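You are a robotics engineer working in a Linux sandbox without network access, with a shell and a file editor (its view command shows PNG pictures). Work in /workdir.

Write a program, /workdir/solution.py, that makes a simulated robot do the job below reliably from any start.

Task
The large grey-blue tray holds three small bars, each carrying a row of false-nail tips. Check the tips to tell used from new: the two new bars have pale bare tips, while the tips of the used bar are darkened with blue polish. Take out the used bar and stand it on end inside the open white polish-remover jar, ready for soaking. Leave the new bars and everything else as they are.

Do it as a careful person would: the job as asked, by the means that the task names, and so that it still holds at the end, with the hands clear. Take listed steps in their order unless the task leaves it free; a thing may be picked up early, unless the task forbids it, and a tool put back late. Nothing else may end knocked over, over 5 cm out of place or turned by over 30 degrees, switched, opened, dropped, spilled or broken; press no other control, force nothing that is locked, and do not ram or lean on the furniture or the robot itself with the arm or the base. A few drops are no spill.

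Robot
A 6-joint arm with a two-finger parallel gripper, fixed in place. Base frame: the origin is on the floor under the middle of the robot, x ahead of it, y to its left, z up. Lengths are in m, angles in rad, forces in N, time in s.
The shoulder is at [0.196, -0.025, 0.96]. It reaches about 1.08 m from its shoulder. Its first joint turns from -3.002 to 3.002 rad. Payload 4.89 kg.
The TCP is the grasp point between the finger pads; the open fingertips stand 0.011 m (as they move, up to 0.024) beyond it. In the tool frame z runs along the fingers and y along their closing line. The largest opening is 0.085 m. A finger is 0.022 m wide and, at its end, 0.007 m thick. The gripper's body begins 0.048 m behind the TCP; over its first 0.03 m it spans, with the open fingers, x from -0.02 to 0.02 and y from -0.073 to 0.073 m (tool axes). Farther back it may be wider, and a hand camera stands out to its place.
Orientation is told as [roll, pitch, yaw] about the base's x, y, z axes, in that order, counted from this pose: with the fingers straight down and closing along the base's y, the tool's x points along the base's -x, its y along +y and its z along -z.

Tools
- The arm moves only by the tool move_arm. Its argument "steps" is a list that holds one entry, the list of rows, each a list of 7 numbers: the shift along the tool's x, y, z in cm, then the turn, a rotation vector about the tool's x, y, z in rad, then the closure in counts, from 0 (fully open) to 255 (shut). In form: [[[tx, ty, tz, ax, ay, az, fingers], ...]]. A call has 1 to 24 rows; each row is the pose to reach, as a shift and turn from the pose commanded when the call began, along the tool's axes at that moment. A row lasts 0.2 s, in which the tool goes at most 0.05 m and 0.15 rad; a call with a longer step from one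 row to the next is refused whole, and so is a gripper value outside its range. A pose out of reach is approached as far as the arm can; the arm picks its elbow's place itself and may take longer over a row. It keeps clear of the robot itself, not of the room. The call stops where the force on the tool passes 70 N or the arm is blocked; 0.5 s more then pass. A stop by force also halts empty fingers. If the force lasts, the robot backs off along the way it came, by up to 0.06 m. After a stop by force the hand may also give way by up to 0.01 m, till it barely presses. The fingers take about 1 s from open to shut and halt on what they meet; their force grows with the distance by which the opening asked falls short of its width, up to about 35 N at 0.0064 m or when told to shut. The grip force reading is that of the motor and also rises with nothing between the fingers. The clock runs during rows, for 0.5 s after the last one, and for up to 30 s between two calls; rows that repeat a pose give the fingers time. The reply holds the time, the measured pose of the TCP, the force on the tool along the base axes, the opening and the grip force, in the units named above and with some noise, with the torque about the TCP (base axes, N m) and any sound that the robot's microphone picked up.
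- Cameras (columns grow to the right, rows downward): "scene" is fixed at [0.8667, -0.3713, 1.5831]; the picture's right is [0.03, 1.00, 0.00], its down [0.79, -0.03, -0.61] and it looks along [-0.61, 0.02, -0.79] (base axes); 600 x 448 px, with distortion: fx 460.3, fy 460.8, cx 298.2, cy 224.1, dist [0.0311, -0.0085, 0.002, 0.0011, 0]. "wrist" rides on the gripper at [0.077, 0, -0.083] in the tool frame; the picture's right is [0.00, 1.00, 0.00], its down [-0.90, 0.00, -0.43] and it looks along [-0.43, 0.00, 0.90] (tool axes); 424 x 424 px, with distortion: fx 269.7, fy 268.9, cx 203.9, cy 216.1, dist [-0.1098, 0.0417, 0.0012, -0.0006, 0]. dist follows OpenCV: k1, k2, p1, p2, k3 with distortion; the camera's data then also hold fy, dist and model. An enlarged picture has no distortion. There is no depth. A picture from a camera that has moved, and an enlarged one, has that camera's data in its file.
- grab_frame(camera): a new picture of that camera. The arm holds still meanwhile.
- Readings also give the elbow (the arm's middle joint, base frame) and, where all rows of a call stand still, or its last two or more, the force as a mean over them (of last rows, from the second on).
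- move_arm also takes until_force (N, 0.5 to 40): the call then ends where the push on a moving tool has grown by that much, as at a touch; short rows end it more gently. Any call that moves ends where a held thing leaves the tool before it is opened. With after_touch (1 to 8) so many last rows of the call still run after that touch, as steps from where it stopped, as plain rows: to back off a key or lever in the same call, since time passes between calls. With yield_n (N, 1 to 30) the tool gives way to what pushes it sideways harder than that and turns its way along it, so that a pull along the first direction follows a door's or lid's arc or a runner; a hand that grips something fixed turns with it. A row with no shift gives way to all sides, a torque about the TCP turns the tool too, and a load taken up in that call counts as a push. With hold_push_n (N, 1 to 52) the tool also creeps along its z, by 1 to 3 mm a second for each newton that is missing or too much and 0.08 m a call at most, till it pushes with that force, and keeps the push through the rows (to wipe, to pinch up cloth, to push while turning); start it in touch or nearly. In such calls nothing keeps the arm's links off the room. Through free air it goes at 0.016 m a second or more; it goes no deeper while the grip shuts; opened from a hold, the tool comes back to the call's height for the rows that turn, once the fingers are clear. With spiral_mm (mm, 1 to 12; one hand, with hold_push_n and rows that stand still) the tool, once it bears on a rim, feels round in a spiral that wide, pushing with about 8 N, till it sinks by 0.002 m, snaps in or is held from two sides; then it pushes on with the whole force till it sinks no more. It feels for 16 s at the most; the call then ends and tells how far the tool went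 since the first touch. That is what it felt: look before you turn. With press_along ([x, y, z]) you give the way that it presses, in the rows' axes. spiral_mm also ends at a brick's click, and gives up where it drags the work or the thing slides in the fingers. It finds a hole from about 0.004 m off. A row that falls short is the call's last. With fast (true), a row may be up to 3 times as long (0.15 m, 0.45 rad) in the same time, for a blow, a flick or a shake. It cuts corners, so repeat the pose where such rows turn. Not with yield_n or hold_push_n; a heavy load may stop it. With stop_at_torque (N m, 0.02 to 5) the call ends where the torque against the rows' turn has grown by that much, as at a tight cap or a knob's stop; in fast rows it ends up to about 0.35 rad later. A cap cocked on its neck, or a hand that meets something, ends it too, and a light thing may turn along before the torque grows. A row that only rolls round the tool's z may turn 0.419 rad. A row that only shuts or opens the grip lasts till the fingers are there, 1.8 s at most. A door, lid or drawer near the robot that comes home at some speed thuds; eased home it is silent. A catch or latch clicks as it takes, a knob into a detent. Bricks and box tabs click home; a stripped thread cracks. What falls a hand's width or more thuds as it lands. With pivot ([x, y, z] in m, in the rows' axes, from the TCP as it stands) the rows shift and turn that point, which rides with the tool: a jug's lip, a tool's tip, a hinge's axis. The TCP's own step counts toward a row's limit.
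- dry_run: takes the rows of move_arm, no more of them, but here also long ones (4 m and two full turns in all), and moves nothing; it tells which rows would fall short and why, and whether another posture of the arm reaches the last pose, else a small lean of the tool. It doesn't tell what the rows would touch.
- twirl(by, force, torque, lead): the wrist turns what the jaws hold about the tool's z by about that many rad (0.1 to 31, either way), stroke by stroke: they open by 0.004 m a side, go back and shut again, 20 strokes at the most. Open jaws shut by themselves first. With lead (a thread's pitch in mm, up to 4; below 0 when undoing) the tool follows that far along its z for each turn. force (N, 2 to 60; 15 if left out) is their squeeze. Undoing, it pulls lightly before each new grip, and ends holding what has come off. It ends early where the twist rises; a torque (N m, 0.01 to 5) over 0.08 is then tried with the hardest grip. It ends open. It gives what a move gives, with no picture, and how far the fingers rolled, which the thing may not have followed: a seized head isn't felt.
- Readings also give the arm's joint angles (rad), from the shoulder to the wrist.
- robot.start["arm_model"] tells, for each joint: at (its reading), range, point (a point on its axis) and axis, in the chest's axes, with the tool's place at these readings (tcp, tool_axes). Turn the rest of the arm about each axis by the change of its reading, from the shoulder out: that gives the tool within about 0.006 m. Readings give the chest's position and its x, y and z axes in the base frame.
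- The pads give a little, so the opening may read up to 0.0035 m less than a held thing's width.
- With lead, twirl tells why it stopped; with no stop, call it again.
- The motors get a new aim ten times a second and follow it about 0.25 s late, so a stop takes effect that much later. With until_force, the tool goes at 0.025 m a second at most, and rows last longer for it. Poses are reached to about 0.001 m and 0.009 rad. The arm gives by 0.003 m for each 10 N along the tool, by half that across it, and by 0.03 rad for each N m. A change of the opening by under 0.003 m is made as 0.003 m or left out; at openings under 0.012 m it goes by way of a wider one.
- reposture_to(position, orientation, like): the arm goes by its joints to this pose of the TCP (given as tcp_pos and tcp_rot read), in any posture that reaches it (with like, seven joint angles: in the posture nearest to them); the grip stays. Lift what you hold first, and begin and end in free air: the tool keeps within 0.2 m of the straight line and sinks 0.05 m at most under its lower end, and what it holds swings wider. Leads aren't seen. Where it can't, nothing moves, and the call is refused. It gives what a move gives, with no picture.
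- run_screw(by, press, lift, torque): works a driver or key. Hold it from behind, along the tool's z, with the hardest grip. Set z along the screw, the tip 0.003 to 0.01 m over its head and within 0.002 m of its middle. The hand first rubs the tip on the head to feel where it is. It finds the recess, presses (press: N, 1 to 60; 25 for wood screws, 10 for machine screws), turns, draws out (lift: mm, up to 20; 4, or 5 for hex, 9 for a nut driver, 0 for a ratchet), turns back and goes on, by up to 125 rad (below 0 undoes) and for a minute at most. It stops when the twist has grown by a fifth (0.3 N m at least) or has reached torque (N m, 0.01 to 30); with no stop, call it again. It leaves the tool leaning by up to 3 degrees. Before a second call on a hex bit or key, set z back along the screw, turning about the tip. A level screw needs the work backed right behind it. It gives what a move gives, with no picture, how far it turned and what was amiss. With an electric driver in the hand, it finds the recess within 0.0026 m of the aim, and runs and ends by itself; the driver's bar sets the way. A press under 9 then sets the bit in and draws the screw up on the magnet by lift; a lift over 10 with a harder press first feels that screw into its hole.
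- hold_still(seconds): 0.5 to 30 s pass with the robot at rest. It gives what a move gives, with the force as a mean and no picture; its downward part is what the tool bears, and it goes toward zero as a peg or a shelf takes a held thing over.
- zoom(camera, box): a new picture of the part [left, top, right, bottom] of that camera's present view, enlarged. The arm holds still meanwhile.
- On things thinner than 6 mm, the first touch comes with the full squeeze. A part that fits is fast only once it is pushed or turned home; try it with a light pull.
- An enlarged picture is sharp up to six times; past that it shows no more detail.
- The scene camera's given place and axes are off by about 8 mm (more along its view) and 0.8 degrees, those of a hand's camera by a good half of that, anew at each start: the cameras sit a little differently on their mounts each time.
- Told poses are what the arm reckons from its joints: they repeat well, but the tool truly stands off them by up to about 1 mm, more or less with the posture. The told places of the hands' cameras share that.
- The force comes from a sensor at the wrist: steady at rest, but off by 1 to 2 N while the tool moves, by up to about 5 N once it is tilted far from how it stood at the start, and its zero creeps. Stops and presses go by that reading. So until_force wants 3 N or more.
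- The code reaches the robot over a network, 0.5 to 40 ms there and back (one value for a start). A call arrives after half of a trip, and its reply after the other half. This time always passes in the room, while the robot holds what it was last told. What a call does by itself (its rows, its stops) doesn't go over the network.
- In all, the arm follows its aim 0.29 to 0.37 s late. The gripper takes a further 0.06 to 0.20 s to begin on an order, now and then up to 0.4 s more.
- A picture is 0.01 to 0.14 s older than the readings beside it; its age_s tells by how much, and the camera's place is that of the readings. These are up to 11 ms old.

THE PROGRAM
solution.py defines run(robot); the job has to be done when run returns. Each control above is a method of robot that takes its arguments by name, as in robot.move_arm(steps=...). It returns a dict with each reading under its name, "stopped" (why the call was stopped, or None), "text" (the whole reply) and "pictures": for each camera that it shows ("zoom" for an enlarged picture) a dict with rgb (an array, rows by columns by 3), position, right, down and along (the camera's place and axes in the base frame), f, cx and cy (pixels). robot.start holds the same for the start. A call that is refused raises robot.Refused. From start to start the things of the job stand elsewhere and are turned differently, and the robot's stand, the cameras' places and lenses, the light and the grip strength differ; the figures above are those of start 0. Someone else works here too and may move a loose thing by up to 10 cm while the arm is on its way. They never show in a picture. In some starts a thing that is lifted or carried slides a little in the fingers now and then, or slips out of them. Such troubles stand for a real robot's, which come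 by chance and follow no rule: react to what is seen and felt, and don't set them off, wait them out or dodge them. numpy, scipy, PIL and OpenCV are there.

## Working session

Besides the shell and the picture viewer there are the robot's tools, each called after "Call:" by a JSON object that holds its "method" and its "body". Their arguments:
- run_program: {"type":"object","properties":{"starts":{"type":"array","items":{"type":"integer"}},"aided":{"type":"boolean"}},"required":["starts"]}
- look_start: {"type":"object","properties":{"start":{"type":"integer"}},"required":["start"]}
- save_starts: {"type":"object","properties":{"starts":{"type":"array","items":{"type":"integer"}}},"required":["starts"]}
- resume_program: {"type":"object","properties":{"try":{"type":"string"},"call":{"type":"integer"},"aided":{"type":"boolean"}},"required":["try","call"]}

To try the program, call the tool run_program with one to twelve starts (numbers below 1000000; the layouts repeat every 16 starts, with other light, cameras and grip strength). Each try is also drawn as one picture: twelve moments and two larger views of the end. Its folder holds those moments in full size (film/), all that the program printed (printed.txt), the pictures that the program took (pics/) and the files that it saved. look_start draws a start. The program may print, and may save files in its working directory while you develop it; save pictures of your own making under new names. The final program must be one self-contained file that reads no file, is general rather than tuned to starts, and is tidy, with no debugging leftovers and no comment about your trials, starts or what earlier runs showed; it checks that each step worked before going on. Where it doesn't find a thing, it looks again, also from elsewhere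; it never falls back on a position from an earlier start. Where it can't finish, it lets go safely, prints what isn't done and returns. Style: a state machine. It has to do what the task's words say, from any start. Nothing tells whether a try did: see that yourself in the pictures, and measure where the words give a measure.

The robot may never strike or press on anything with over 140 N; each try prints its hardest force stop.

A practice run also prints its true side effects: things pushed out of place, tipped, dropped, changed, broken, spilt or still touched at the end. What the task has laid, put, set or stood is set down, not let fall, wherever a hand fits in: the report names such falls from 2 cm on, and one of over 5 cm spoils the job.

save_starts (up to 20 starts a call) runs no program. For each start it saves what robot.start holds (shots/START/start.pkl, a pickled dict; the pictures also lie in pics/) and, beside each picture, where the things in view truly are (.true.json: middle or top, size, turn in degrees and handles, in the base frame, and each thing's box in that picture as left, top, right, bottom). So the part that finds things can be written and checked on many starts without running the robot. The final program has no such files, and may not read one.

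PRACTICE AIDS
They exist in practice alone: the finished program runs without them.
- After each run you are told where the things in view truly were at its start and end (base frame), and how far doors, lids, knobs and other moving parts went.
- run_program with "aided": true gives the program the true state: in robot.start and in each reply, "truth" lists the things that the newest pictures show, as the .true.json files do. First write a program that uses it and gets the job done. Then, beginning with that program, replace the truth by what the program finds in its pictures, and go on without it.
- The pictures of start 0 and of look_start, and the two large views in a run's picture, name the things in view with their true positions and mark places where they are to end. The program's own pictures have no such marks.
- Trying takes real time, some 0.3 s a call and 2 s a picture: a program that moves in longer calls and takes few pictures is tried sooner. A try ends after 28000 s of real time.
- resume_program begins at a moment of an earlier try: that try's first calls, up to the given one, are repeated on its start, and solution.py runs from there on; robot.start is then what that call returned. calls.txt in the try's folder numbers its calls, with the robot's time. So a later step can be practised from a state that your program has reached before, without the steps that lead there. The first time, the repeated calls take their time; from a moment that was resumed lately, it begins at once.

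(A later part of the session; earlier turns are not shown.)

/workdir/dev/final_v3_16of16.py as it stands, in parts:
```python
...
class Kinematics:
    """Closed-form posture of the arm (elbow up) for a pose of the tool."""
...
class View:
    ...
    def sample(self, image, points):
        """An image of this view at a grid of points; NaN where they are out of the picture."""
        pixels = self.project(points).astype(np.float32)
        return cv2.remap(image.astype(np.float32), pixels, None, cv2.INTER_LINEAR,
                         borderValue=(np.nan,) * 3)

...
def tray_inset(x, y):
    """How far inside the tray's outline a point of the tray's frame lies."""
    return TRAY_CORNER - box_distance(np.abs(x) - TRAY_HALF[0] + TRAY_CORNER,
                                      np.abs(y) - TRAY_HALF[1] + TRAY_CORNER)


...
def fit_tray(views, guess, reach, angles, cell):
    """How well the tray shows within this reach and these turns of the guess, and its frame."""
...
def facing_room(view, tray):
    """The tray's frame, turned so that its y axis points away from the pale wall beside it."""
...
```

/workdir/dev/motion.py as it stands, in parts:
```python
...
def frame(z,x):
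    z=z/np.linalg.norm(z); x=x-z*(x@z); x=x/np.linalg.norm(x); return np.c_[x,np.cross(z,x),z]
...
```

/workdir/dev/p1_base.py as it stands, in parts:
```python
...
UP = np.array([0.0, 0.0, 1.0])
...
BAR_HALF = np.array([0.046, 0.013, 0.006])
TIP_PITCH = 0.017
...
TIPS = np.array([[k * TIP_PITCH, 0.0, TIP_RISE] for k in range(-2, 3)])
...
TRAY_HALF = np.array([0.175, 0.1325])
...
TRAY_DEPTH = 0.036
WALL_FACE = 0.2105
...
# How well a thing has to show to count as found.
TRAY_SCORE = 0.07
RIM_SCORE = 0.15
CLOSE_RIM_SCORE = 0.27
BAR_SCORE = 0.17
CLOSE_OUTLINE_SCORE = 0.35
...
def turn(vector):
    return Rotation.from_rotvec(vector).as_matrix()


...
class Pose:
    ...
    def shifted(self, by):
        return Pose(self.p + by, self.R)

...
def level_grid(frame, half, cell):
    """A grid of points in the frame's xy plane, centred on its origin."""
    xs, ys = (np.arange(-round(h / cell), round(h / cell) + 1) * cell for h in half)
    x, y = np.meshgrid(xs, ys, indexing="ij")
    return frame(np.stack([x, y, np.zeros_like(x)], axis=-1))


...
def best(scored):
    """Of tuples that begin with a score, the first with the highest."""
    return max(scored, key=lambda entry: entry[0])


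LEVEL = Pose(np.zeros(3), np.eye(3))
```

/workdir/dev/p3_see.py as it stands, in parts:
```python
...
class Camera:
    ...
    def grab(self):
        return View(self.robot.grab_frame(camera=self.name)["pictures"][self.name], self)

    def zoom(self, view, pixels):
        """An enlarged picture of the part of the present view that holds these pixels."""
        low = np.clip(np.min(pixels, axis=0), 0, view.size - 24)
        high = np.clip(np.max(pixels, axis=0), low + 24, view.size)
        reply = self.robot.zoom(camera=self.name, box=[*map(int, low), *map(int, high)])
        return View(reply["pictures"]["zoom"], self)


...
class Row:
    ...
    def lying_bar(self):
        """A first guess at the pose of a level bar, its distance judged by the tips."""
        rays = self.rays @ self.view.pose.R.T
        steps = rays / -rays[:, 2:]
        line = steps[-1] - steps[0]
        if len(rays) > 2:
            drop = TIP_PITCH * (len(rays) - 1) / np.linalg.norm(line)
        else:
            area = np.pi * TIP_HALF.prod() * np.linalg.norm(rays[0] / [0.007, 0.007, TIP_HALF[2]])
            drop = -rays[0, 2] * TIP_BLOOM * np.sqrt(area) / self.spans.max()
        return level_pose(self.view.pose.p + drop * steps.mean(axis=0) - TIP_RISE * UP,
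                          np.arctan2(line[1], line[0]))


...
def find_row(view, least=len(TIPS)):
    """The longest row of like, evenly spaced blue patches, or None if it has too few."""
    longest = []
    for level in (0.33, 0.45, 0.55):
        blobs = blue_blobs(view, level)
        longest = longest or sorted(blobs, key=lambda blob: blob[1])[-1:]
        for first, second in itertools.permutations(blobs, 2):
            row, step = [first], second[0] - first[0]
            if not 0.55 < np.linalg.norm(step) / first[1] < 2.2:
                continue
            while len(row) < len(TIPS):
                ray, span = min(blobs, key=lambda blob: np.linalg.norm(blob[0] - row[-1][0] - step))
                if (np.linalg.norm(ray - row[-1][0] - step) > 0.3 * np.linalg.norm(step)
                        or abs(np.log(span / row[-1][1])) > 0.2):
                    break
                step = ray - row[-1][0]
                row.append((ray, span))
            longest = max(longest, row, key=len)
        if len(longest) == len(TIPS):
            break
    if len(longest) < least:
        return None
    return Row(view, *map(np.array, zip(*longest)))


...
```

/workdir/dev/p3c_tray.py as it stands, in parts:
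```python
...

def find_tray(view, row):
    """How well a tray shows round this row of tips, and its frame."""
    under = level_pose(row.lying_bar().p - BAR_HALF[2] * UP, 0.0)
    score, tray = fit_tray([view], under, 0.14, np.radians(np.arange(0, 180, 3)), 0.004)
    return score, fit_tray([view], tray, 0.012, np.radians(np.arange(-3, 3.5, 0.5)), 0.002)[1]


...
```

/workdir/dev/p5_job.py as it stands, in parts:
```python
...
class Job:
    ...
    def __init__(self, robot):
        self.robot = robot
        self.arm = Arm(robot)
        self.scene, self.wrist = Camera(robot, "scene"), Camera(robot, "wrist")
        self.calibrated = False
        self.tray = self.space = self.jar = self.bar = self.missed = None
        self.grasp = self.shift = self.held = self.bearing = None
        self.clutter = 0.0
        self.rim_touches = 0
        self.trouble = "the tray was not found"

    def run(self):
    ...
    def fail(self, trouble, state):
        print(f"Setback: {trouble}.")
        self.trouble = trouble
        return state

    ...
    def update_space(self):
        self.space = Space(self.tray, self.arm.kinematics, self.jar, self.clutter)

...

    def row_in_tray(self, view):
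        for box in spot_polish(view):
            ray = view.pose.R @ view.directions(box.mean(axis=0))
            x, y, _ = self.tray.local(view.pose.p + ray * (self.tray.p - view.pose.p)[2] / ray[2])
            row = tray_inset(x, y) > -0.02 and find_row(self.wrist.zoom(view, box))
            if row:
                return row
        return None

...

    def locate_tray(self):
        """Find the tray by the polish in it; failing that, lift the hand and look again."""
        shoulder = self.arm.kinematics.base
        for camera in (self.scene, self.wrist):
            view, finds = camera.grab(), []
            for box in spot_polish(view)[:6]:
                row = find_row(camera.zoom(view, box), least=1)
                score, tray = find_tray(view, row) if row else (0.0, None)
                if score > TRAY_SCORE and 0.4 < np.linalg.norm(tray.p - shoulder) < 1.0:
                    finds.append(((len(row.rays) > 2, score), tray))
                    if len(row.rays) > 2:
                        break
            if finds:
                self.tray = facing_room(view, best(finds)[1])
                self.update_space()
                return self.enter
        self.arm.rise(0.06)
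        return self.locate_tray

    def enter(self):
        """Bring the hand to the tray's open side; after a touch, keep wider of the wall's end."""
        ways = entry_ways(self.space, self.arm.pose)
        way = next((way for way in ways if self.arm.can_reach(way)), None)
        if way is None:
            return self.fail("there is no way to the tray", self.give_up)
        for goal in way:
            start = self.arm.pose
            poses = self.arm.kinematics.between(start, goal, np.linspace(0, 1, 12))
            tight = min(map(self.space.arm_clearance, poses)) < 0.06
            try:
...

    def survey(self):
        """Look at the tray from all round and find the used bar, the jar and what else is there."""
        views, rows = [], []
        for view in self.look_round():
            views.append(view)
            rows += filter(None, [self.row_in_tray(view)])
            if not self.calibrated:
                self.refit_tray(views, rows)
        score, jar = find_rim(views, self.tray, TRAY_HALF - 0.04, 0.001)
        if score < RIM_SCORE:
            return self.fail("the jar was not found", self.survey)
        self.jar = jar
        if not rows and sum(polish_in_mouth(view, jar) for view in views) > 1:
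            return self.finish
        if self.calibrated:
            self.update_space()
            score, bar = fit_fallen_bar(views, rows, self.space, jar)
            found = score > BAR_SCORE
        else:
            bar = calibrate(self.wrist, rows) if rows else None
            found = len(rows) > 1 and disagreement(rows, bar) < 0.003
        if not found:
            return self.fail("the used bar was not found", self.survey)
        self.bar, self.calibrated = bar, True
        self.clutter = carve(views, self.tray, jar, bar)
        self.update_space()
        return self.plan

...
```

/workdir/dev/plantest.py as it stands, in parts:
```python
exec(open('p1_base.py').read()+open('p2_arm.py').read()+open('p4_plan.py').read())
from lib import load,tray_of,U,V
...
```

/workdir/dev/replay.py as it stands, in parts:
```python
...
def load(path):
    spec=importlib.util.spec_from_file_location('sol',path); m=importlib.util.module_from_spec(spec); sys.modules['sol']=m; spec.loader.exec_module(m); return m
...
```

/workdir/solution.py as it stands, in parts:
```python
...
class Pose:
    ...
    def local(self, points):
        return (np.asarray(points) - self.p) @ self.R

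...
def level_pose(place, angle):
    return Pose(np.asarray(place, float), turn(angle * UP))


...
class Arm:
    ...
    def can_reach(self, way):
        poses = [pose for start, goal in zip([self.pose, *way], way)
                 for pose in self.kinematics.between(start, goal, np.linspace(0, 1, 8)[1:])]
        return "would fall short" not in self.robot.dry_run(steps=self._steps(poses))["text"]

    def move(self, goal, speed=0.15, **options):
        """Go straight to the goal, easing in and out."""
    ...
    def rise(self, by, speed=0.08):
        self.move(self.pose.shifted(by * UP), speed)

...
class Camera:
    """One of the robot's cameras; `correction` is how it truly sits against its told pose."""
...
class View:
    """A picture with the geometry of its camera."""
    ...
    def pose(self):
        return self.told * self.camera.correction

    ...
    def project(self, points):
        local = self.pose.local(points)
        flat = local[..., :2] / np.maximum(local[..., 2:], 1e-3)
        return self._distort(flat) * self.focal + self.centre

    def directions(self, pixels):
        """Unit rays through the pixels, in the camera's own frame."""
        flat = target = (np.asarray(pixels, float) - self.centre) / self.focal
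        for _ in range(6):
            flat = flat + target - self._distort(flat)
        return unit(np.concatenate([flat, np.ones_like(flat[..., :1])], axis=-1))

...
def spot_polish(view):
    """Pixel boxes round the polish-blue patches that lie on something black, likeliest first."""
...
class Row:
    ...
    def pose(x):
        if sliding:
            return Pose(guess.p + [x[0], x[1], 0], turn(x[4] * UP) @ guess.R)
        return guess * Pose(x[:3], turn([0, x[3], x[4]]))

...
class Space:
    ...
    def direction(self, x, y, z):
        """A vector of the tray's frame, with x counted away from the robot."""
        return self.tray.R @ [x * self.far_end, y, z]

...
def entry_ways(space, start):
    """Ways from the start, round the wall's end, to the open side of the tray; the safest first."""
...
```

Call:
{"method": "save_starts", "body": {"starts": [3080,3081,3082,3083,3084,3085,3086,3087,3088,3089,3090,3091,3092,3093,3094,3095,3096,3097,3098,3099]}}

```text
shots/3080: start.pkl, pics/000_scene.true.json, pics/000_wrist.true.json
shots/3081: start.pkl, pics/000_scene.true.json, pics/000_wrist.true.json
shots/3082: start.pkl, pics/000_scene.true.json, pics/000_wrist.true.json
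shots/3083: start.pkl, pics/000_scene.true.json, pics/000_wrist.true.json
shots/3084: start.pkl, pics/000_scene.true.json, pics/000_wrist.true.json
shots/3085: start.pkl, pics/000_scene.true.json, pics/000_wrist.true.json
shots/3086: start.pkl, pics/000_scene.true.json, pics/000_wrist.true.json
shots/3087: start.pkl, pics/000_scene.true.json, pics/000_wrist.true.json
shots/3088: start.pkl, pics/000_scene.true.json, pics/000_wrist.true.json
shots/3089: start.pkl, pics/000_scene.true.json, pics/000_wrist.true.json
shots/3090: start.pkl, pics/000_scene.true.json, pics/000_wrist.true.json
shots/3091: start.pkl, pics/000_scene.true.json, pics/000_wrist.true.json
shots/3092: start.pkl, pics/000_scene.true.json, pics/000_wrist.true.json
shots/3093: start.pkl, pics/000_scene.true.json, pics/000_wrist.true.json
shots/3094: start.pkl, pics/000_scene.true.json, pics/000_wrist.true.json
shots/3095: start.pkl, pics/000_scene.true.json, pics/000_wrist.true.json
shots/3096: start.pkl, pics/000_scene.true.json, pics/000_wrist.true.json
shots/3097: start.pkl, pics/000_scene.true.json, pics/000_wrist.true.json
shots/3098: start.pkl, pics/000_scene.true.json, pics/000_wrist.true.json
shots/3099: start.pkl, pics/000_scene.true.json, pics/000_wrist.true.json
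```

Call:
{"method": "save_starts", "body": {"starts": [3100,3101,3102,3103,3104,3105,3106,3107,3108,3109,3110,3111,3112,3113,3114,3115,3116,3117,3118,3119]}}

```text
shots/3100: start.pkl, pics/000_scene.true.json, pics/000_wrist.true.json
shots/3101: start.pkl, pics/000_scene.true.json, pics/000_wrist.true.json
shots/3102: start.pkl, pics/000_scene.true.json, pics/000_wrist.true.json
shots/3103: start.pkl, pics/000_scene.true.json, pics/000_wrist.true.json
shots/3104: start.pkl, pics/000_scene.true.json, pics/000_wrist.true.json
shots/3105: start.pkl, pics/000_scene.true.json, pics/000_wrist.true.json
shots/3106: start.pkl, pics/000_scene.true.json, pics/000_wrist.true.json
shots/3107: start.pkl, pics/000_scene.true.json, pics/000_wrist.true.json
shots/3108: start.pkl, pics/000_scene.true.json, pics/000_wrist.true.json
shots/3109: start.pkl, pics/000_scene.true.json, pics/000_wrist.true.json
shots/3110: start.pkl, pics/000_scene.true.json, pics/000_wrist.true.json
shots/3111: start.pkl, pics/000_scene.true.json, pics/000_wrist.true.json
shots/3112: start.pkl, pics/000_scene.true.json, pics/000_wrist.true.json
shots/3113: start.pkl, pics/000_scene.true.json, pics/000_wrist.true.json
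shots/3114: start.pkl, pics/000_scene.true.json, pics/000_wrist.true.json
shots/3115: start.pkl, pics/000_scene.true.json, pics/000_wrist.true.json
shots/3116: start.pkl, pics/000_scene.true.json, pics/000_wrist.true.json
shots/3117: start.pkl, pics/000_scene.true.json, pics/000_wrist.true.json
shots/3118: start.pkl, pics/000_scene.true.json, pics/000_wrist.true.json
shots/3119: start.pkl, pics/000_scene.true.json, pics/000_wrist.true.json
```

```bash
cd /workdir/dev && nproc && cat data.py | head -40; head -c 900 ../shots/2016/pics/000_scene.true.json; echo; ls ../shots/2016/pics
```

```text
2
import pickle,numpy as np
RUNS={0:'006_start0',1:'005_start1',2:'006_start2',3:'006_start3',4:'009_start4',5:'006_start5',6:'009_start6',7:'006_start7',8:'009_start8',9:'006_start9',10:'009_start10',11:'009_start11',12:'009_start12',13:'009_start13',14:'006_start14',15:'009_start15'}
def log(s): return pickle.load(open(f'/workdir/runs/{RUNS[s]}/log.pkl','rb'))
def pic(o): return list(o['pictures'].values())[0]
{"time_s": 0.0, "things": [{"name": "used tip bar", "centre": [0.608, -0.453, 0.855], "size": [0.092, 0.026, 0.018], "yaw": 45.0, "tilt": 0, "foot_top_z": [0.846, 0.864], "box": [132, 271, 184, 326]}, {"name": "remover jar", "top": [0.602, -0.376, 0.85], "size": [0.038, 0.038], "yaw": 135.0}, {"name": "lipstick cap", "centre": [0.486, -0.387, 0.898], "size": [0.02, 0.02, 0.044], "yaw": -45.0, "tilt": 0, "foot_top_z": [0.876, 0.92], "box": [242, 271, 263, 305]}, {"name": "lipstick", "centre": [0.486, -0.387, 0.879], "size": [0.019, 0.019, 0.066], "yaw": -45.0, "tilt": 0, "foot_top_z": [0.846, 0.912], "box": [245, 298, 263, 319]}, {"name": "powder case", "centre": [0.58, -0.3, 0.871], "size": [0.03, 0.05, 0.05], "yaw": -45.0, "tilt": 0, "foot_top_z": [0.846, 0.896], "box": [178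, 344, 222, 404]}, {"name": "nail remover jar", "centre": [0.602, -0.376, 0.886], "size": [0.056, 0.056, 0.08], "y
000_scene.json
000_scene.png
000_scene.true.json
000_wrist.json
000_wrist.png
000_wrist.true.json
```

```bash
cd /workdir/dev && cat > starts.py <<'PY'
import replay, glob, json, pickle, numpy as np, cv2
cv2.setNumThreads(1)
S=replay.load('/workdir/solution.py')
ALL=sorted(int(d.split('/')[-1]) for d in glob.glob('/workdir/shots/*'))
TR={}
for s in ALL:
    for c in ('scene','wrist'):
        for t in json.load(open(f'/workdir/shots/{s}/pics/000_{c}.true.json'))['things']:
            if t['name']=='plastic tray': TR.setdefault(s%16,[]).append(t['centre'][:2])
def tray(s): return S.level_pose([*np.median(TR[s%16],axis=0),0.846],np.radians(-45))
def start(s): return pickle.load(open(f'/workdir/shots/{s}/start.pkl','rb'))
def views(s):
    st=start(s); return [S.View(st['pictures'][c],S.Camera(None,c)) for c in('scene','wrist')]
def err(s,t):
    T=tray(s); a=np.degrees(np.arctan2(t.R[1,0],t.R[0,0]))+45
    return np.round(1e3*T.local(t.p)), round((a+180)%360-180,1)
PY
cat > t54.py <<'PY'
from starts import *
import collections
print(len(ALL),{k:np.ptp(v,axis=0).max().round(4) for k,v in TR.items()})
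out=[]
for s in ALL:
    T=tray(s); bar=T([0.002,-0.013,0.015]); res=[]
    for v in views(s):
        px=v.project(bar); boxes=S.spot_polish(v); hit=None
        for k,b in enumerate(boxes):
            ray=v.pose.R@v.directions(b.mean(axis=0)); d=np.linalg.norm(np.cross(bar-v.pose.p,ray))
            if d<0.05 and (bar-v.pose.p)@ray>0: hit=k; break
        B=T*S.level_pose([0.002,-0.013,0.006],np.pi/2)
        # share of the tray's outline in view
        ring=T(np.array([[x,y,0.036] for x in np.linspace(-.175,.175,12) for y in(-.1325,.1325)]+[[x,y,.036] for y in np.linspace(-.13,.13,9) for x in(-.175,.175)]))
        p=v.project(ring); inv=np.mean(np.all((p>0)&(p<v.size),axis=1)&(v.pose.local(ring)[:,2]>0))
        res+=[-1 if hit is None else hit,len(boxes),round(inv,2),round(np.linalg.norm(bar-v.pose.p),2)]
    out.append((s,*res,*np.round(T.local(views(s)[0].pose.p),2),*np.round(T.local(start(s)['tcp_pos']),2)))
a=np.array(out); np.save('/tmp/vis.npy',a); np.set_printoptions(suppress=True,linewidth=150)
print('scene hit rank',collections.Counter(a[:,1]),'wrist',collections.Counter(a[:,5]))
print('neither',a[(a[:,1]<0)&(a[:,5]<0),0],'scene none',a[a[:,1]<0,0])
print('tray in view pct',np.percentile(a[:,3],[0,2,5,10,25,50]),'dist',np.percentile(a[:,4],[0,5,50,95,100]))
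print('scene cam local',a[:,9:12].min(0),a[:,9:12].max(0),'tcp',a[:,12:].min(0),a[:,12:].max(0))
print('cam y pct',np.percentile(a[:,10],[0,5,25,50,75,100]))
PY
python3 t54.py
```

```text
221 {1: np.float64(0.0), 3: np.float64(0.0), 5: np.float64(0.0), 7: np.float64(0.001), 8: np.float64(0.0), 10: np.float64(0.0), 11: np.float64(0.0), 4: np.float64(0.0), 9: np.float64(0.001), 15: np.float64(0.0), 6: np.float64(0.001), 12: np.float64(0.0), 0: np.float64(0.001), 13: np.float64(0.0), 14: np.float64(0.0), 2: np.float64(0.0)}
scene hit rank Counter({np.float64(0.0): 183, np.float64(1.0): 32, np.float64(2.0): 6}) wrist Counter({np.float64(-1.0): 111, np.float64(0.0): 54, np.float64(1.0): 45, np.float64(2.0): 11})
neither [] scene none []
tray in view pct [0.62 0.62 0.62 0.64 0.69 0.9 ] dist [0.66 0.71 0.82 1.04 1.31]
scene cam local [-0.62 -0.24  0.48] [0.77 0.83 1.04] tcp [-0.4  -0.45  0.22] [-0.05  0.43  0.33]
cam y pct [-0.24  0.04  0.23  0.43  0.54  0.83]
```

```bash
cd /workdir/dev && cat > t55.py <<'PY'
from starts import *
import sys,time
from multiprocessing import Pool
def search(view,box,base):
    ray=view.pose.R@view.directions(box.mean(axis=0)); res=[]
    for d in np.geomspace(0.35,1.7,33):
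        spot=view.pose.p+d*ray
        if not 0.3<np.linalg.norm(spot-base)<1.05: continue
        sc,t=S.fit_tray([view],S.level_pose(spot-0.015*S.UP,0.),0.12,np.radians(np.arange(0,180,5)),0.006)
        res.append((sc,t,d))
    return res
def job(s):
    v=views(s)[0]; base=S.Kinematics(start(s)).base; t0=time.process_time()
    r=[(k,[(sc,t.p,t.R,d) for sc,t,d in search(v,b,base)]) for k,b in enumerate(S.spot_polish(v)[:4])]
    return s,r,time.process_time()-t0
if __name__=='__main__':
    with Pool(2) as p: R=p.map(job,ALL)
    pickle.dump(R,open('/tmp/depth.pkl','wb'))
    E=[]
    for s,r,t in R:
        c=[(sc,S.Pose(p,Rm),k) for k,l in r for sc,p,Rm,d in l]
        sc,T,k=S.best(c); e,a=err(s,T); a=(a+90)%180-90
        wrong=max([x[0] for x in c if np.linalg.norm(err(s,x[1])[0])>120],default=0)
        E.append((s,sc,*e,a,wrong,t))
    E=np.array(E); np.set_printoptions(suppress=True,linewidth=150,precision=3)
    n=np.linalg.norm(E[:,2:5],axis=1); print('err pct',np.percentile(n,[50,90,95,99,100]),'score',np.percentile(E[:,1],[0,5,50]),'time',E[:,-1].mean(),E[:,-1].max())
    print(E[(n>50)|(abs(E[:,5])>6)]); print('margin',np.percentile(E[:,1]/np.maximum(E[:,6],1e-3),[0,2,10,50]))
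PY
time python3 t55.py
```

```text
err pct [ 22.561 311.055 328.455 863.727 990.709] score [0.164 0.184 0.246] time 2.8588645059592768 5.855389403999993
[[   1.       0.189 -248.     -13.    -212.     -90.       0.189    3.819]
 [   2.       0.183 -949.    -150.     -83.     -80.       0.183    3.829]
 [   9.       0.194  -13.      60.      38.       0.       0.182    5.203]
 [  10.       0.184 -211.     -53.    -277.     -90.       0.184    3.74 ]
 [  12.       0.195 -990.      -6.     -37.     -90.       0.195    4.686]
 [  14.       0.21  -228.    -135.    -176.     -90.       0.21     3.721]
 [ 101.       0.218 -249.     -38.    -225.     -90.       0.218    4.698]
 [ 114.       0.228  -34.      53.      28.       0.       0.226    2.828]
 [ 115.       0.198 -210.     -14.    -265.     -90.       0.198    5.422]
 [ 125.       0.19  -203.     -86.    -160.     -90.       0.19     2.61 ]
 [ 130.       0.189  134.    -159.    -122.     -90.       0.189    2.488]
 [ 134.       0.193  163.    -342.    -263.       0.       0.193    1.314]
 [ 153.       0.215 -235.     -23.    -203.     -90.       0.215    3.652]
 [ 156.       0.198 -211.     -87.    -218.     -90.       0.198    3.739]
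 [ 162.       0.227 -182.       6.    -249.     -90.       0.227    4.958]
 [ 163.       0.236 -202.      32.    -210.     -90.       0.236    2.544]
 [ 167.       0.227 -227.    -126.    -170.     -90.       0.227    2.669]
 [ 169.       0.202 -240.    -103.    -184.     -90.       0.202    4.656]
 [ 170.       0.23  -173.     -40.    -232.     -90.       0.23     2.472]
 [ 173.       0.221 -177.      11.    -235.     -90.       0.221    2.531]
 [ 175.       0.202 -188.     -44.    -236.     -90.       0.202    3.476]
 [3000.       0.203  -21.     -11.     -47.      -5.       0.196    4.73 ]
 [3005.       0.247 -194.     -25.    -199.     -90.       0.247    2.628]
 [3006.       0.245 -241.      -7.    -258.     -90.       0.245    3.661]
 [3009.       0.242   88.    -192.    -152.     -90.       0.242    3.796]
 [3014.       0.199   25.      47.      33.       0.       0.179    2.555]
 [3017.       0.214 -211.     -81.    -181.     -90.       0.214    2.517]
 [3022.       0.245    7.      52.      17.       0.       0.22     4.895]
 [3036.       0.174 -989.      -4.     -25.     -90.       0.174    3.651]
 [3037.       0.198 -245.     -63.    -181.     -90.       0.198    3.652]
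 [3039.       0.241 -257.     -25.    -203.     -90.       0.241    3.714]
 [3070.       0.206 -152.       8.    -239.     -90.       0.206    3.651]
 [3073.       0.216 -180.      -8.    -277.     -90.       0.216    4.648]
 [3074.       0.219 -209.     -29.    -245.     -90.       0.219    3.751]
 [3075.       0.182 -237.     -41.    -269.     -90.       0.182    3.706]
 [3076.       0.175 -229.     -84.    -218.     -90.       0.175    3.854]
 [3081.       0.202 -197.     -79.    -240.     -90.       0.202    3.812]
 [3083.       0.179   25.      50.      26.       0.       0.154    3.885]
 [3084.       0.191 -237.     -42.    -164.     -90.       0.191    3.714]
 [3092.       0.235 -174.      18.    -218.     -90.       0.235    3.596]
 [3095.       0.217 -214.     -83.    -202.     -90.       0.217    2.718]
 [3096.       0.227 -219.      40.    -242.     -90.       0.227    3.818]
 [3101.       0.224 -251.     -23.    -184.     -90.       0.224    2.644]
 [3103.       0.216 -173.       6.    -249.     -90.       0.216    5.096]
 [3111.       0.214 -216.     -51.    -231.     -90.       0.214    3.869]]
margin [1.    1.    1.    1.178]
real	5m30.439s
user	10m33.507s
sys	0m0.606s
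```

```bash
cd /workdir/dev && cat > t56.py <<'PY'
from starts import *
from multiprocessing import Pool
import warnings; warnings.simplefilter('ignore')
G=S.level_grid(S.LEVEL,S.TRAY_HALF+0.04,0.006); INS=S.tray_inset(G[...,0],G[...,1])
def feats(v,t):
    g=v.sample(v.greenness,t(G+S.TRAY_DEPTH*S.UP))
    mid=np.nanmedian(g[INS>0.05]); like=np.clip((g-mid)/0.1,-1,0)+1
    near=np.abs(g-mid)<0.05
    i=(INS>0.004)&(INS<0.03); o=(INS<-0.006)&(INS>-0.03); vis=~np.isnan(g)
    return mid,np.nanmean(like[i]),np.nanmean(like[o]),vis[o].mean(),near[vis&(INS>0.004)].mean(),near[vis&o].mean()
def job(a):
    s,r,_=a; v=views(s)[0]; out=[]
    for k,l in r:
        for sc,p,Rm,d in l:
            t=S.Pose(p,Rm); e,an=err(s,t)
            out.append((np.linalg.norm(e),(an+90)%180-90,sc,*feats(v,t)))
    return s,np.array(out)
if __name__=='__main__':
    with Pool(2) as p: F=p.map(job,pickle.load(open('/tmp/depth.pkl','rb')))
    pickle.dump(F,open('/tmp/feat.pkl','wb'))
PY
python3 t56.py; cat > t57.py <<'PY'
import pickle,numpy as np
np.set_printoptions(suppress=True,linewidth=150,precision=3)
F=pickle.load(open('/tmp/feat.pkl','rb'))
def ev(name,f):
    E=[]
    for s,a in F:
        e,an,sc,mid,i,o,vis,ni,no=a.T; v=np.nan_to_num(f(sc,mid,i,o,vis,ni,no),nan=-9)
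        k=v.argmax(); E.append((s,e[k],v[k],v[e>120].max()))
    E=np.array(E); print(name,'err',np.percentile(E[:,1],[50,90,99,100]),'best',np.percentile(E[:,2],[0,5,50]),'wrong',np.percentile(E[:,3],[50,95,100]),'gap',np.percentile(E[:,2]-E[:,3],[0,2,50]),E[E[:,1]>70,0])
ev('sc',lambda sc,*_:sc)
ev('sc-vis',lambda sc,mid,i,o,vis,ni,no:sc-0.15*vis)
ev('i-o',lambda sc,mid,i,o,vis,ni,no:(i-o))
ev('(i-o)*sqrt vis',lambda sc,mid,i,o,vis,ni,no:(i-o)*np.sqrt(vis))
ev('(i-o-.3)vis',lambda sc,mid,i,o,vis,ni,no:(i-o-.3)*vis)
ev('sc*(i-o)',lambda sc,mid,i,o,vis,ni,no:sc*(i-o))
ev('sc*(ni-no)',lambda sc,mid,i,o,vis,ni,no:sc*(ni-no))
ev('sc*(ni-no)^2',lambda sc,mid,i,o,vis,ni,no:sc*np.maximum(ni-no,0)**2)
ev('ni-no',lambda sc,mid,i,o,vis,ni,no:(ni-no)*(vis>.3))
ev('sc/vis*',lambda sc,mid,i,o,vis,ni,no:sc/np.maximum(vis,.5))
PY
python3 t57.py
cat > t58.py <<'PY'
from starts import *
np.set_printoptions(suppress=True,linewidth=150,precision=2)
wall=S.level_grid(S.Pose(np.array([0,-S.WALL_FACE,0.12]),S.turn([np.pi/2,0,0])),(0.2,0.1),0.01); R=[]
for s in ALL:
    v=views(s)[0]; r=[s]
    for f in (tray(s),tray(s)*S.level_pose(np.zeros(3),np.pi)):
        seen=v.sample(v.rgb.min(axis=2),f(wall)); seen=seen[~np.isnan(seen)]
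        r+=[*f.local(v.pose.p)[:2],len(seen),seen.mean() if len(seen) else 0]
    r.append(abs(err(s,S.facing_room(v,tray(s)))[1])<5); R.append(r)
R=np.array(R); print('wrong',R[R[:,-1]==0]); o=R[R[:,6]>-0.23]; print(len(o)); print(o[np.argsort(o[:,4]-o[:,8])[:12]]); print(R[np.argsort(R[:,2])[:6]])
PY
python3 t58.py
```

```text
sc err [ 22.561 311.055 863.727 990.709] best [0.164 0.184 0.246] wrong [0.212 0.245 0.268] gap [0.    0.    0.038] [   1.    2.    9.   10.   12.   14.  101.  115.  125.  130.  134.  153.  156.  162.  163.  167.  169.  170.  173.  175. 3005. 3006. 3009. 3017.
 3036. 3037. 3039. 3070. 3073. 3074. 3075. 3076. 3081. 3084. 3092. 3095. 3096. 3101. 3103. 3111.]
sc-vis err [ 20.224  37.027 221.955 757.098] best [0.054 0.074 0.121] wrong [0.074 0.102 0.118] gap [0.    0.004 0.049] [   9.  130. 3009.]
i-o err [ 19.849  42.778 647.975 686.648] best [0.621 0.709 0.841] wrong [0.675 0.827 0.881] gap [0.    0.    0.145] [   9.   15.  114.  130.  172. 3006. 3009. 3022. 3077. 3091. 3118.]
(i-o)*sqrt vis err [ 20.736  42.778 203.889 301.45 ] best [0.541 0.623 0.744] wrong [0.62  0.716 0.739] gap [0.    0.004 0.126] [  10.  114.  130. 3006. 3022.]
(i-o-.3)vis err [ 21.119  43.058 239.919 301.45 ] best [0.24  0.312 0.424] wrong [0.32  0.415 0.439] gap [0.    0.002 0.113] [  10.  114.  130. 3006. 3022. 3092.]
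sc*(i-o) err [ 20.322  37.162 205.393 301.45 ] best [0.101 0.136 0.199] wrong [0.134 0.171 0.195] gap [0.    0.011 0.067] [ 114.  130. 3009.]
sc*(ni-no) err [ 20.05   39.674 223.266 373.509] best [0.053 0.096 0.159] wrong [0.092 0.133 0.153] gap [0.    0.002 0.064] [   9.  114.  130. 3022. 3047. 3092. 3118.]
sc*(ni-no)^2 err [  20.322   43.058  360.408 1209.577] best [0.021 0.044 0.105] wrong [0.05  0.076 0.092] gap [0.    0.    0.054] [   9.  114.  130.  172.  173. 3014. 3022. 3047. 3070. 3092. 3118.]
ni-no err [  24.495  529.198 1154.125 1219.95 ] best [0.398 0.548 0.661] wrong [0.59  0.725 0.845] gap [0.    0.    0.074] [   2.    4.    9.   13.  114.  115.  120.  121.  122.  124.  125.  130.  134.  140.  145.  159.  162.  163.  165.  169.  172.  173.  175.  178.
  179. 3000. 3001. 3005. 3006. 3014. 3015. 3022. 3036. 3045. 3047. 3067. 3070. 3073. 3074. 3075. 3078. 3080. 3083. 3085. 3086. 3092. 3098. 3103.
 3111. 3113. 3118.]
sc/vis* err [ 22.383 247.259 608.377 757.098] best [0.214 0.245 0.302] wrong [0.245 0.335 0.346] gap [0.   0.   0.04] [   9.  100.  102.  103.  104.  109.  112.  118.  119.  130.  131.  132.  134.  135.  143.  144.  145.  148.  151.  158.  160.  164.  172.  174.
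  176. 1001. 3009. 3016. 3019. 3024. 3028. 3030. 3041. 3043. 3058. 3064. 3077. 3082. 3087. 3090. 3094. 3099. 3102. 3108. 3115. 3118.]
wrong [[3015.     -0.43   -0.24  306.     10.19    0.43    0.24  861.     76.11    0.  ]]
57
[[3015.     -0.43   -0.24  306.     10.19    0.43    0.24  861.     76.11    0.  ]
 [3048.      0.67    0.05  861.    154.56   -0.67   -0.05  861.     55.41    1.  ]
 [3084.      0.46    0.08  482.    210.6    -0.46   -0.08  763.    110.36    1.  ]
 [ 157.      0.69   -0.07  859.    179.11   -0.69    0.07  861.     59.73    1.  ]
 [3101.      0.4     0.04  684.    193.06   -0.4    -0.04  695.     73.15    1.  ]
 [3079.      0.77    0.22  861.    214.8    -0.77   -0.22  861.     94.09    1.  ]
 [  12.      0.44    0.13  383.    184.17   -0.44   -0.13  747.     61.57    1.  ]
 [3046.     -0.39    0.2   861.    215.84    0.39   -0.2   618.     89.59    1.  ]
 [3037.      0.39    0.21  698.    216.28   -0.39   -0.21  601.     89.8     1.  ]
 [ 162.      0.26   -0.07  597.    194.11   -0.26    0.07  701.     58.24    1.  ]
 [   0.      0.13    0.23  859.    164.75   -0.13   -0.23  368.     27.35    1.  ]
 [3076.      0.38    0.17  500.    196.67   -0.38   -0.17  642.     58.14    1.  ]]
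[[3015.     -0.43   -0.24  306.     10.19    0.43    0.24  861.     76.11    0.  ]
 [3096.      0.28   -0.09  575.    220.05   -0.28    0.09  669.     49.4     1.  ]
 [3092.      0.28   -0.08  586.    215.57   -0.28    0.08  669.     48.39    1.  ]
 [ 163.      0.3    -0.07  593.    236.55   -0.3     0.07  676.     50.21    1.  ]
 [ 162.      0.26   -0.07  597.    194.11   -0.26    0.07  701.     58.24    1.  ]
 [ 157.      0.69   -0.07  859.    179.11   -0.69    0.07  861.     59.73    1.  ]]
```

```bash
cd /workdir/dev && cat > t59.py <<'PY'
from starts import *
import warnings; warnings.simplefilter('ignore')
np.set_printoptions(suppress=True,linewidth=150,precision=2)
wall=S.level_grid(S.Pose(np.array([0,-S.WALL_FACE,0.12]),S.turn([np.pi/2,0,0])),(0.2,0.1),0.01); R=[]
for s in ALL:
    v=views(s)[0]; r=[s]; pale=v.rgb.min(axis=2)
    floor=np.nanmedian(v.sample(pale,S.level_grid(tray(s),S.TRAY_HALF-0.04,0.004)))
    for f in (tray(s),tray(s)*S.level_pose(np.zeros(3),np.pi)):
        seen=v.sample(pale,f(wall)); seen=seen[~np.isnan(seen)]
        d=f.local(v.pose.p)-[0,-S.WALL_FACE,0]
        r+=[np.degrees(np.arctan2(d[1],abs(d[0]))),len(seen),np.median(seen)/floor if len(seen) else 0,seen.mean()/floor if len(seen) else 0]
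    R.append(r)
R=np.array(R)
t=R[(R[:,1]>8)&(R[:,2]>20)]; f=R[(R[:,5]>8)&(R[:,6]>20)]
print('true',len(t),np.percentile(t[:,3],[0,1,5,50]),np.percentile(t[:,4],[0,1,5,50])); print('false',len(f),np.percentile(f[:,7],[50,95,100]),np.percentile(f[:,8],[50,95,100]))
print(R[np.argsort(R[:,1])[:5]]); print(t[np.argsort(t[:,4])[:6]]); print(R[np.argsort(R[:,2])[:3]])
PY
python3 t59.py; python3 -c "
from PIL import Image
W=Image.new('RGB',(1030,448)); W.paste(Image.open('/workdir/shots/3015/pics/000_scene.png'),(0,0)); W.paste(Image.open('/workdir/shots/3015/pics/000_wrist.png'),(604,0)); W.save('/tmp/m.png')"
```

```text
true 220 [1.85 1.89 2.07 2.34] [1.58 1.77 1.88 2.24]
false 36 [0.39 0.49 1.66] [0.49 0.89 1.2 ]
[[3015.     -3.3   306.      0.12    0.12   46.23  861.      0.5     0.87]
 [ 157.     11.75  859.      2.73    2.68   22.    861.      0.44    0.89]
 [3048.     21.63  861.      2.45    1.9    13.27  861.      0.41    0.68]
 [3096.     23.04  575.      2.35    2.31   46.67  669.      0.41    0.52]
 [ 163.     24.18  593.      2.09    2.07   43.24  676.      0.34    0.44]]
[[3002.     66.94  861.      1.86    1.58  -45.41  527.      0.97    1.09]
 [ 162.     28.66  597.      1.87    1.63   46.81  701.      0.38    0.49]
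 [ 128.     64.93  861.      2.38    1.77  -42.    624.      0.86    1.06]
 [ 133.     42.37  861.      2.39    1.77   -7.25  641.      0.84    0.77]
 [3001.     40.47  300.      1.99    1.78   17.2   748.      0.39    0.47]
 [3119.     73.48  861.      2.34    1.81  -59.71  689.      1.11    1.2 ]]
[[3001.     40.47  300.      1.99    1.78   17.2   748.      0.39    0.47]
 [1008.     35.25  306.      2.24    2.23   13.64  771.      0.39    0.63]
 [3015.     -3.3   306.      0.12    0.12   46.23  861.      0.5     0.87]]
```

View /tmp/m.png

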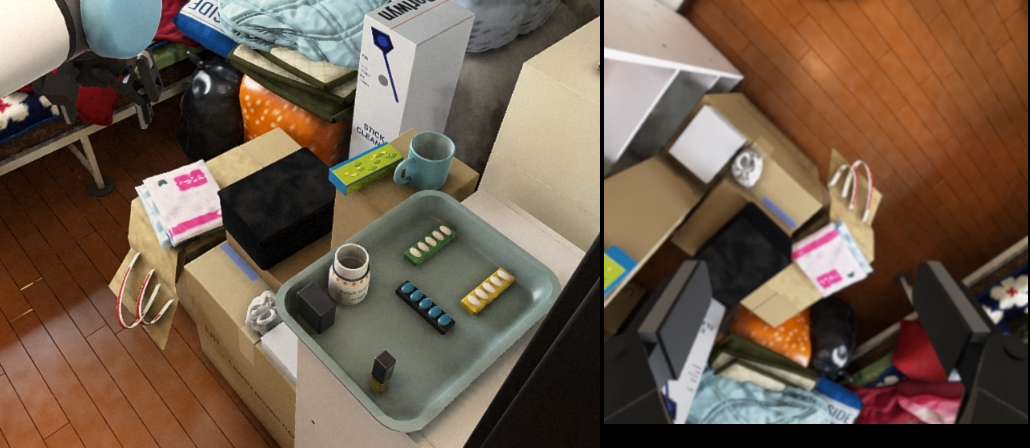

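```bash
cd /workdir/dev && cp ../solution.py final_v4_20of21.py && python3 - <<'PY'
def rep(f, a, b):
    s=open(f).read()
    assert s.count(a)==1, (f,a,s.count(a))
    open(f,'w').write(s.replace(a,b))
s=open('p3c_tray.py').read()
s=s[:s.index('def find_tray(')]+'''def outline_in_view(view, tray):
    """The share of the tray's outline that lies within the picture."""
    grid = level_grid(LEVEL, TRAY_HALF, 0.005)
    outline = grid[np.abs(tray_inset(grid[..., 0], grid[..., 1])) < 0.005] + TRAY_DEPTH * UP
    return np.mean(np.isfinite(view.sample(view.lightness, tray(outline[None]))))


def find_tray(view, row):
    """The frame of the tray round this row of tips, and a score, above zero if it shows there.

    Tips that are partly hidden misjudge the distance, so then the tray's own size settles it.
    """
    eye, ray = view.pose.p, row.lying_bar().p - view.pose.p
    fits = []
    for scale in [1.0] if len(row.rays) == len(TIPS) else np.geomspace(0.74, 1.12, 22):
        under = level_pose(eye + scale * ray - BAR_HALF[2] * UP, 0.0)
        score, tray = fit_tray([view], under, 0.14, np.radians(np.arange(0, 180, 4)), 0.006)
        fits.append((score - FAINT_EDGE * outline_in_view(view, tray), tray))
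    score, tray = best(fits)
    return score, fit_tray([view], tray, 0.012, np.radians(np.arange(-4, 4.5, 0.5)), 0.002)[1]


def facing_room(view, tray):
    """The tray's frame, turned so that its y axis points away from the pale wall beside it."""
    face = Pose(np.array([0, -WALL_FACE, 0.12]), turn([np.pi / 2, 0, 0]))
    wall = level_grid(face, (0.2, 0.1), 0.01)
    paleness = view.rgb.min(axis=2)
    floor = np.nanmedian(view.sample(paleness, level_grid(tray, TRAY_HALF - 0.04, 0.004)))

    def evidence(frame):
        """For or against a wall on this side; none where the camera would not see its face."""
        x, y, _ = frame.local(view.pose.p) - face.p
        seen = view.sample(paleness, frame(wall))
        seen = seen[~np.isnan(seen)]
        return np.mean(seen) / floor - WALL_PALENESS if y > 0.15 * abs(x) and len(seen) > 20 else 0

    return max([tray, tray * level_pose(np.zeros(3), np.pi)], key=evidence)
'''
open('p3c_tray.py','w').write(s)
rep('p1_base.py','TRAY_SCORE = 0.07\n','TRAY_SCORE = 0.07\nFAINT_EDGE = 0.15\nWALL_PALENESS = 1.4  # as a multiple of the tray\'s\n')
rep('p3_see.py','''    """The longest row of like, evenly spaced blue patches, or None if it has too few."""
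''','''    """The longest row of like, evenly spaced blue patches, or None if it has too few.

    Short of three in a row, it is the largest patch alone.
    """
''')
rep('p3_see.py','''            longest = max(longest, row, key=len)
''','''            if len(row) > max(len(longest), 2):
                longest = row
''')
rep('p3_see.py','''        if len(rays) > 2:
            drop = TIP_PITCH''','''        if len(rays) > 1:
            drop = TIP_PITCH''')
rep('p3_see.py','np.sqrt(area) / self.spans.max()','np.sqrt(area) / self.spans[0]')
s=open('p5_job.py').read()
a=s.index('    def locate_tray(self):'); b=s.index('    def survey(self):')
s=s[:a]+'''    def locate_tray(self):
        """Find the tray by the polish in it; failing that, lift the hand and look again."""
        room = self.scene.grab()
        tray = self.tray_in(room) or self.tray_in(self.wrist.grab())
        if not tray:
            self.arm.rise(0.06)
            return self.fail("the tray was not found", self.locate_tray)
        self.tray = facing_room(room, tray)
        self.update_space()
        return self.enter

    def enter(self):
        """Feel the way to the tray's open side; after a touch, keep wider of the wall's end."""
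        ways = entry_ways(self.space, self.arm.pose)
        way = next((way for way in ways if self.arm.can_reach(way)), None)
        if way is None:
            return self.fail("there is no way to the tray", self.give_up)
        for goal in way:
            start = self.arm.pose
            try:
                self.arm.move(goal, 0.025, until_force=8)
            except Halted:
                self.arm.move(start, 0.05)
                self.tray = self.tray.shifted(self.space.direction(-0.02, 0, 0))
                self.update_space()
                return self.fail("the way to the tray is blocked", self.enter)
        return self.survey

'''+s[b:]
s=s.replace('''    def row_in_tray(self, view):
''','''    def tray_in(self, view):
        """The frame of the tray within reach that the view shows round blue tips, or None."""
        finds = [(0.0, None)]
        for box in spot_polish(view)[:6]:
            row = find_row(view.camera.zoom(view, box), least=1)
            score, tray = find_tray(view, row) if row else (0.0, None)
            if score > 0 and 0.4 < np.linalg.norm(tray.p - self.arm.kinematics.base) < 1.0:
                if len(row.rays) == len(TIPS):
                    return tray
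                finds.append((score, tray))
        return best(finds)[1]

    def row_in_tray(self, view):
''')
s=s.replace('''        self.trouble = "the tray was not found"
''','''        self.trouble = "a step did not come to an end"
''')
open('p5_job.py','w').write(s)
PY
./build.sh final; grep -n '.\{101,\}' ../solution.py
cat > t60.py <<'PY'
from starts import *
from multiprocessing import Pool
import warnings,time; warnings.simplefilter('ignore')
class Stub:
    def __init__(s,v,p,f,n): s.rays=[0]*n; s.b=S.level_pose(v.pose.p+f*(p-v.pose.p),0.)
    def lying_bar(s): return s.b
def job(s):
    v=views(s)[0]; T=tray(s); rng=np.random.default_rng(s); out=[]
    for f,n in ((1.0,5),(rng.uniform(0.92,1.3),1)):
        t0=time.process_time()
        sc,t=S.find_tray(v,Stub(v,T([0.002,-0.013+(n==1)*rng.uniform(-.034,.034),0.006]),f,n)); t=S.facing_room(v,t); e,a=err(s,t)
        out.append((s,f,sc,*e,a,time.process_time()-t0))
    return out
if __name__=='__main__':
    with Pool(2) as p: R=np.array(p.map(job,ALL))
    np.save('/tmp/t60.npy',R); np.set_printoptions(suppress=True,linewidth=150,precision=3)
    for k in (0,1):
        E=R[:,k]; n=np.linalg.norm(E[:,3:5],axis=1)
        print('xy err',np.percentile(n,[50,90,99,100]),'z',np.percentile(abs(E[:,5]),[50,90,99,100]),'ang',np.percentile(abs(E[:,6]),[50,99,100]),'score',np.percentile(E[:,2],[0,5,50]),'t',E[:,7].mean()); print(E[(n>35)|(abs(E[:,6])>4)])
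PY
time python3 t60.py
```

```text
1451 /workdir/solution.py
xy err [11.18  22.136 31.349 40.792] z [0. 0. 0. 0.] ang [0.5 2.5 3. ] score [0.011 0.056 0.108] t 0.13112821020814533
[[ 130.       1.       0.017   -8.      40.       0.       1.       0.128]
 [3078.       1.       0.108  -30.      23.       0.      -2.       0.135]]
xy err [ 11.705  25.612 180.271 234.44 ] z [ 11.   27.  108.2 161. ] ang [ 0.5 90.4 91. ] score [0.042 0.077 0.121] t 1.4413419338642532
[[   9.       1.251    0.048  -15.      71.      42.       0.5      1.481]
 [ 114.       1.197    0.078  149.    -181.    -161.      90.5      1.466]
 [ 130.       1.092    0.042  133.    -152.    -116.      91.       1.464]
 [ 134.       1.288    0.077   91.     -72.     -77.      90.5      1.426]
 [3009.       1.236    0.093   87.    -176.    -139.      90.       1.401]
 [3014.       1.146    0.102   26.      62.      43.       0.       1.393]
 [3022.       1.049    0.091    9.      46.       9.       1.       1.435]
 [3039.       1.04     0.139  -38.       4.     -20.      -2.       1.451]
 [3045.       1.273    0.069   19.      47.      31.       1.       1.423]
 [3083.       0.964    0.077   25.      45.      21.       0.       1.475]
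 [3118.       1.03     0.071    4.      39.       8.       0.       1.462]]
real	3m1.220s
user	5m48.557s
sys	0m0.178s
```

```bash
cd /workdir/dev && cat > t61.py <<'PY'
from starts import *
rows=[]
for s in (130,114,3009,9):
    v=views(s)[0]; T=tray(s)
    mid=np.nanmedian(v.sample(v.greenness,S.level_grid(T,(0.08,0.08),0.004))); print(s,mid)
    al=np.clip((v.greenness-mid)/0.1,-1,0.5)
    im=np.hstack([v.rgb,np.repeat(((al+1)/1.5*255)[...,None],3,2)]).astype(np.uint8)
    rows.append(cv2.resize(im,None,fx=.6,fy=.6,interpolation=cv2.INTER_AREA))
cv2.imwrite('/tmp/m.png',np.vstack([np.hstack(rows[:2]),np.hstack(rows[2:])])[...,::-1])
PY
python3 t61.py
```

```text
130 0.055769037
114 0.06481921
3009 0.07015534
9 0.118833594
```

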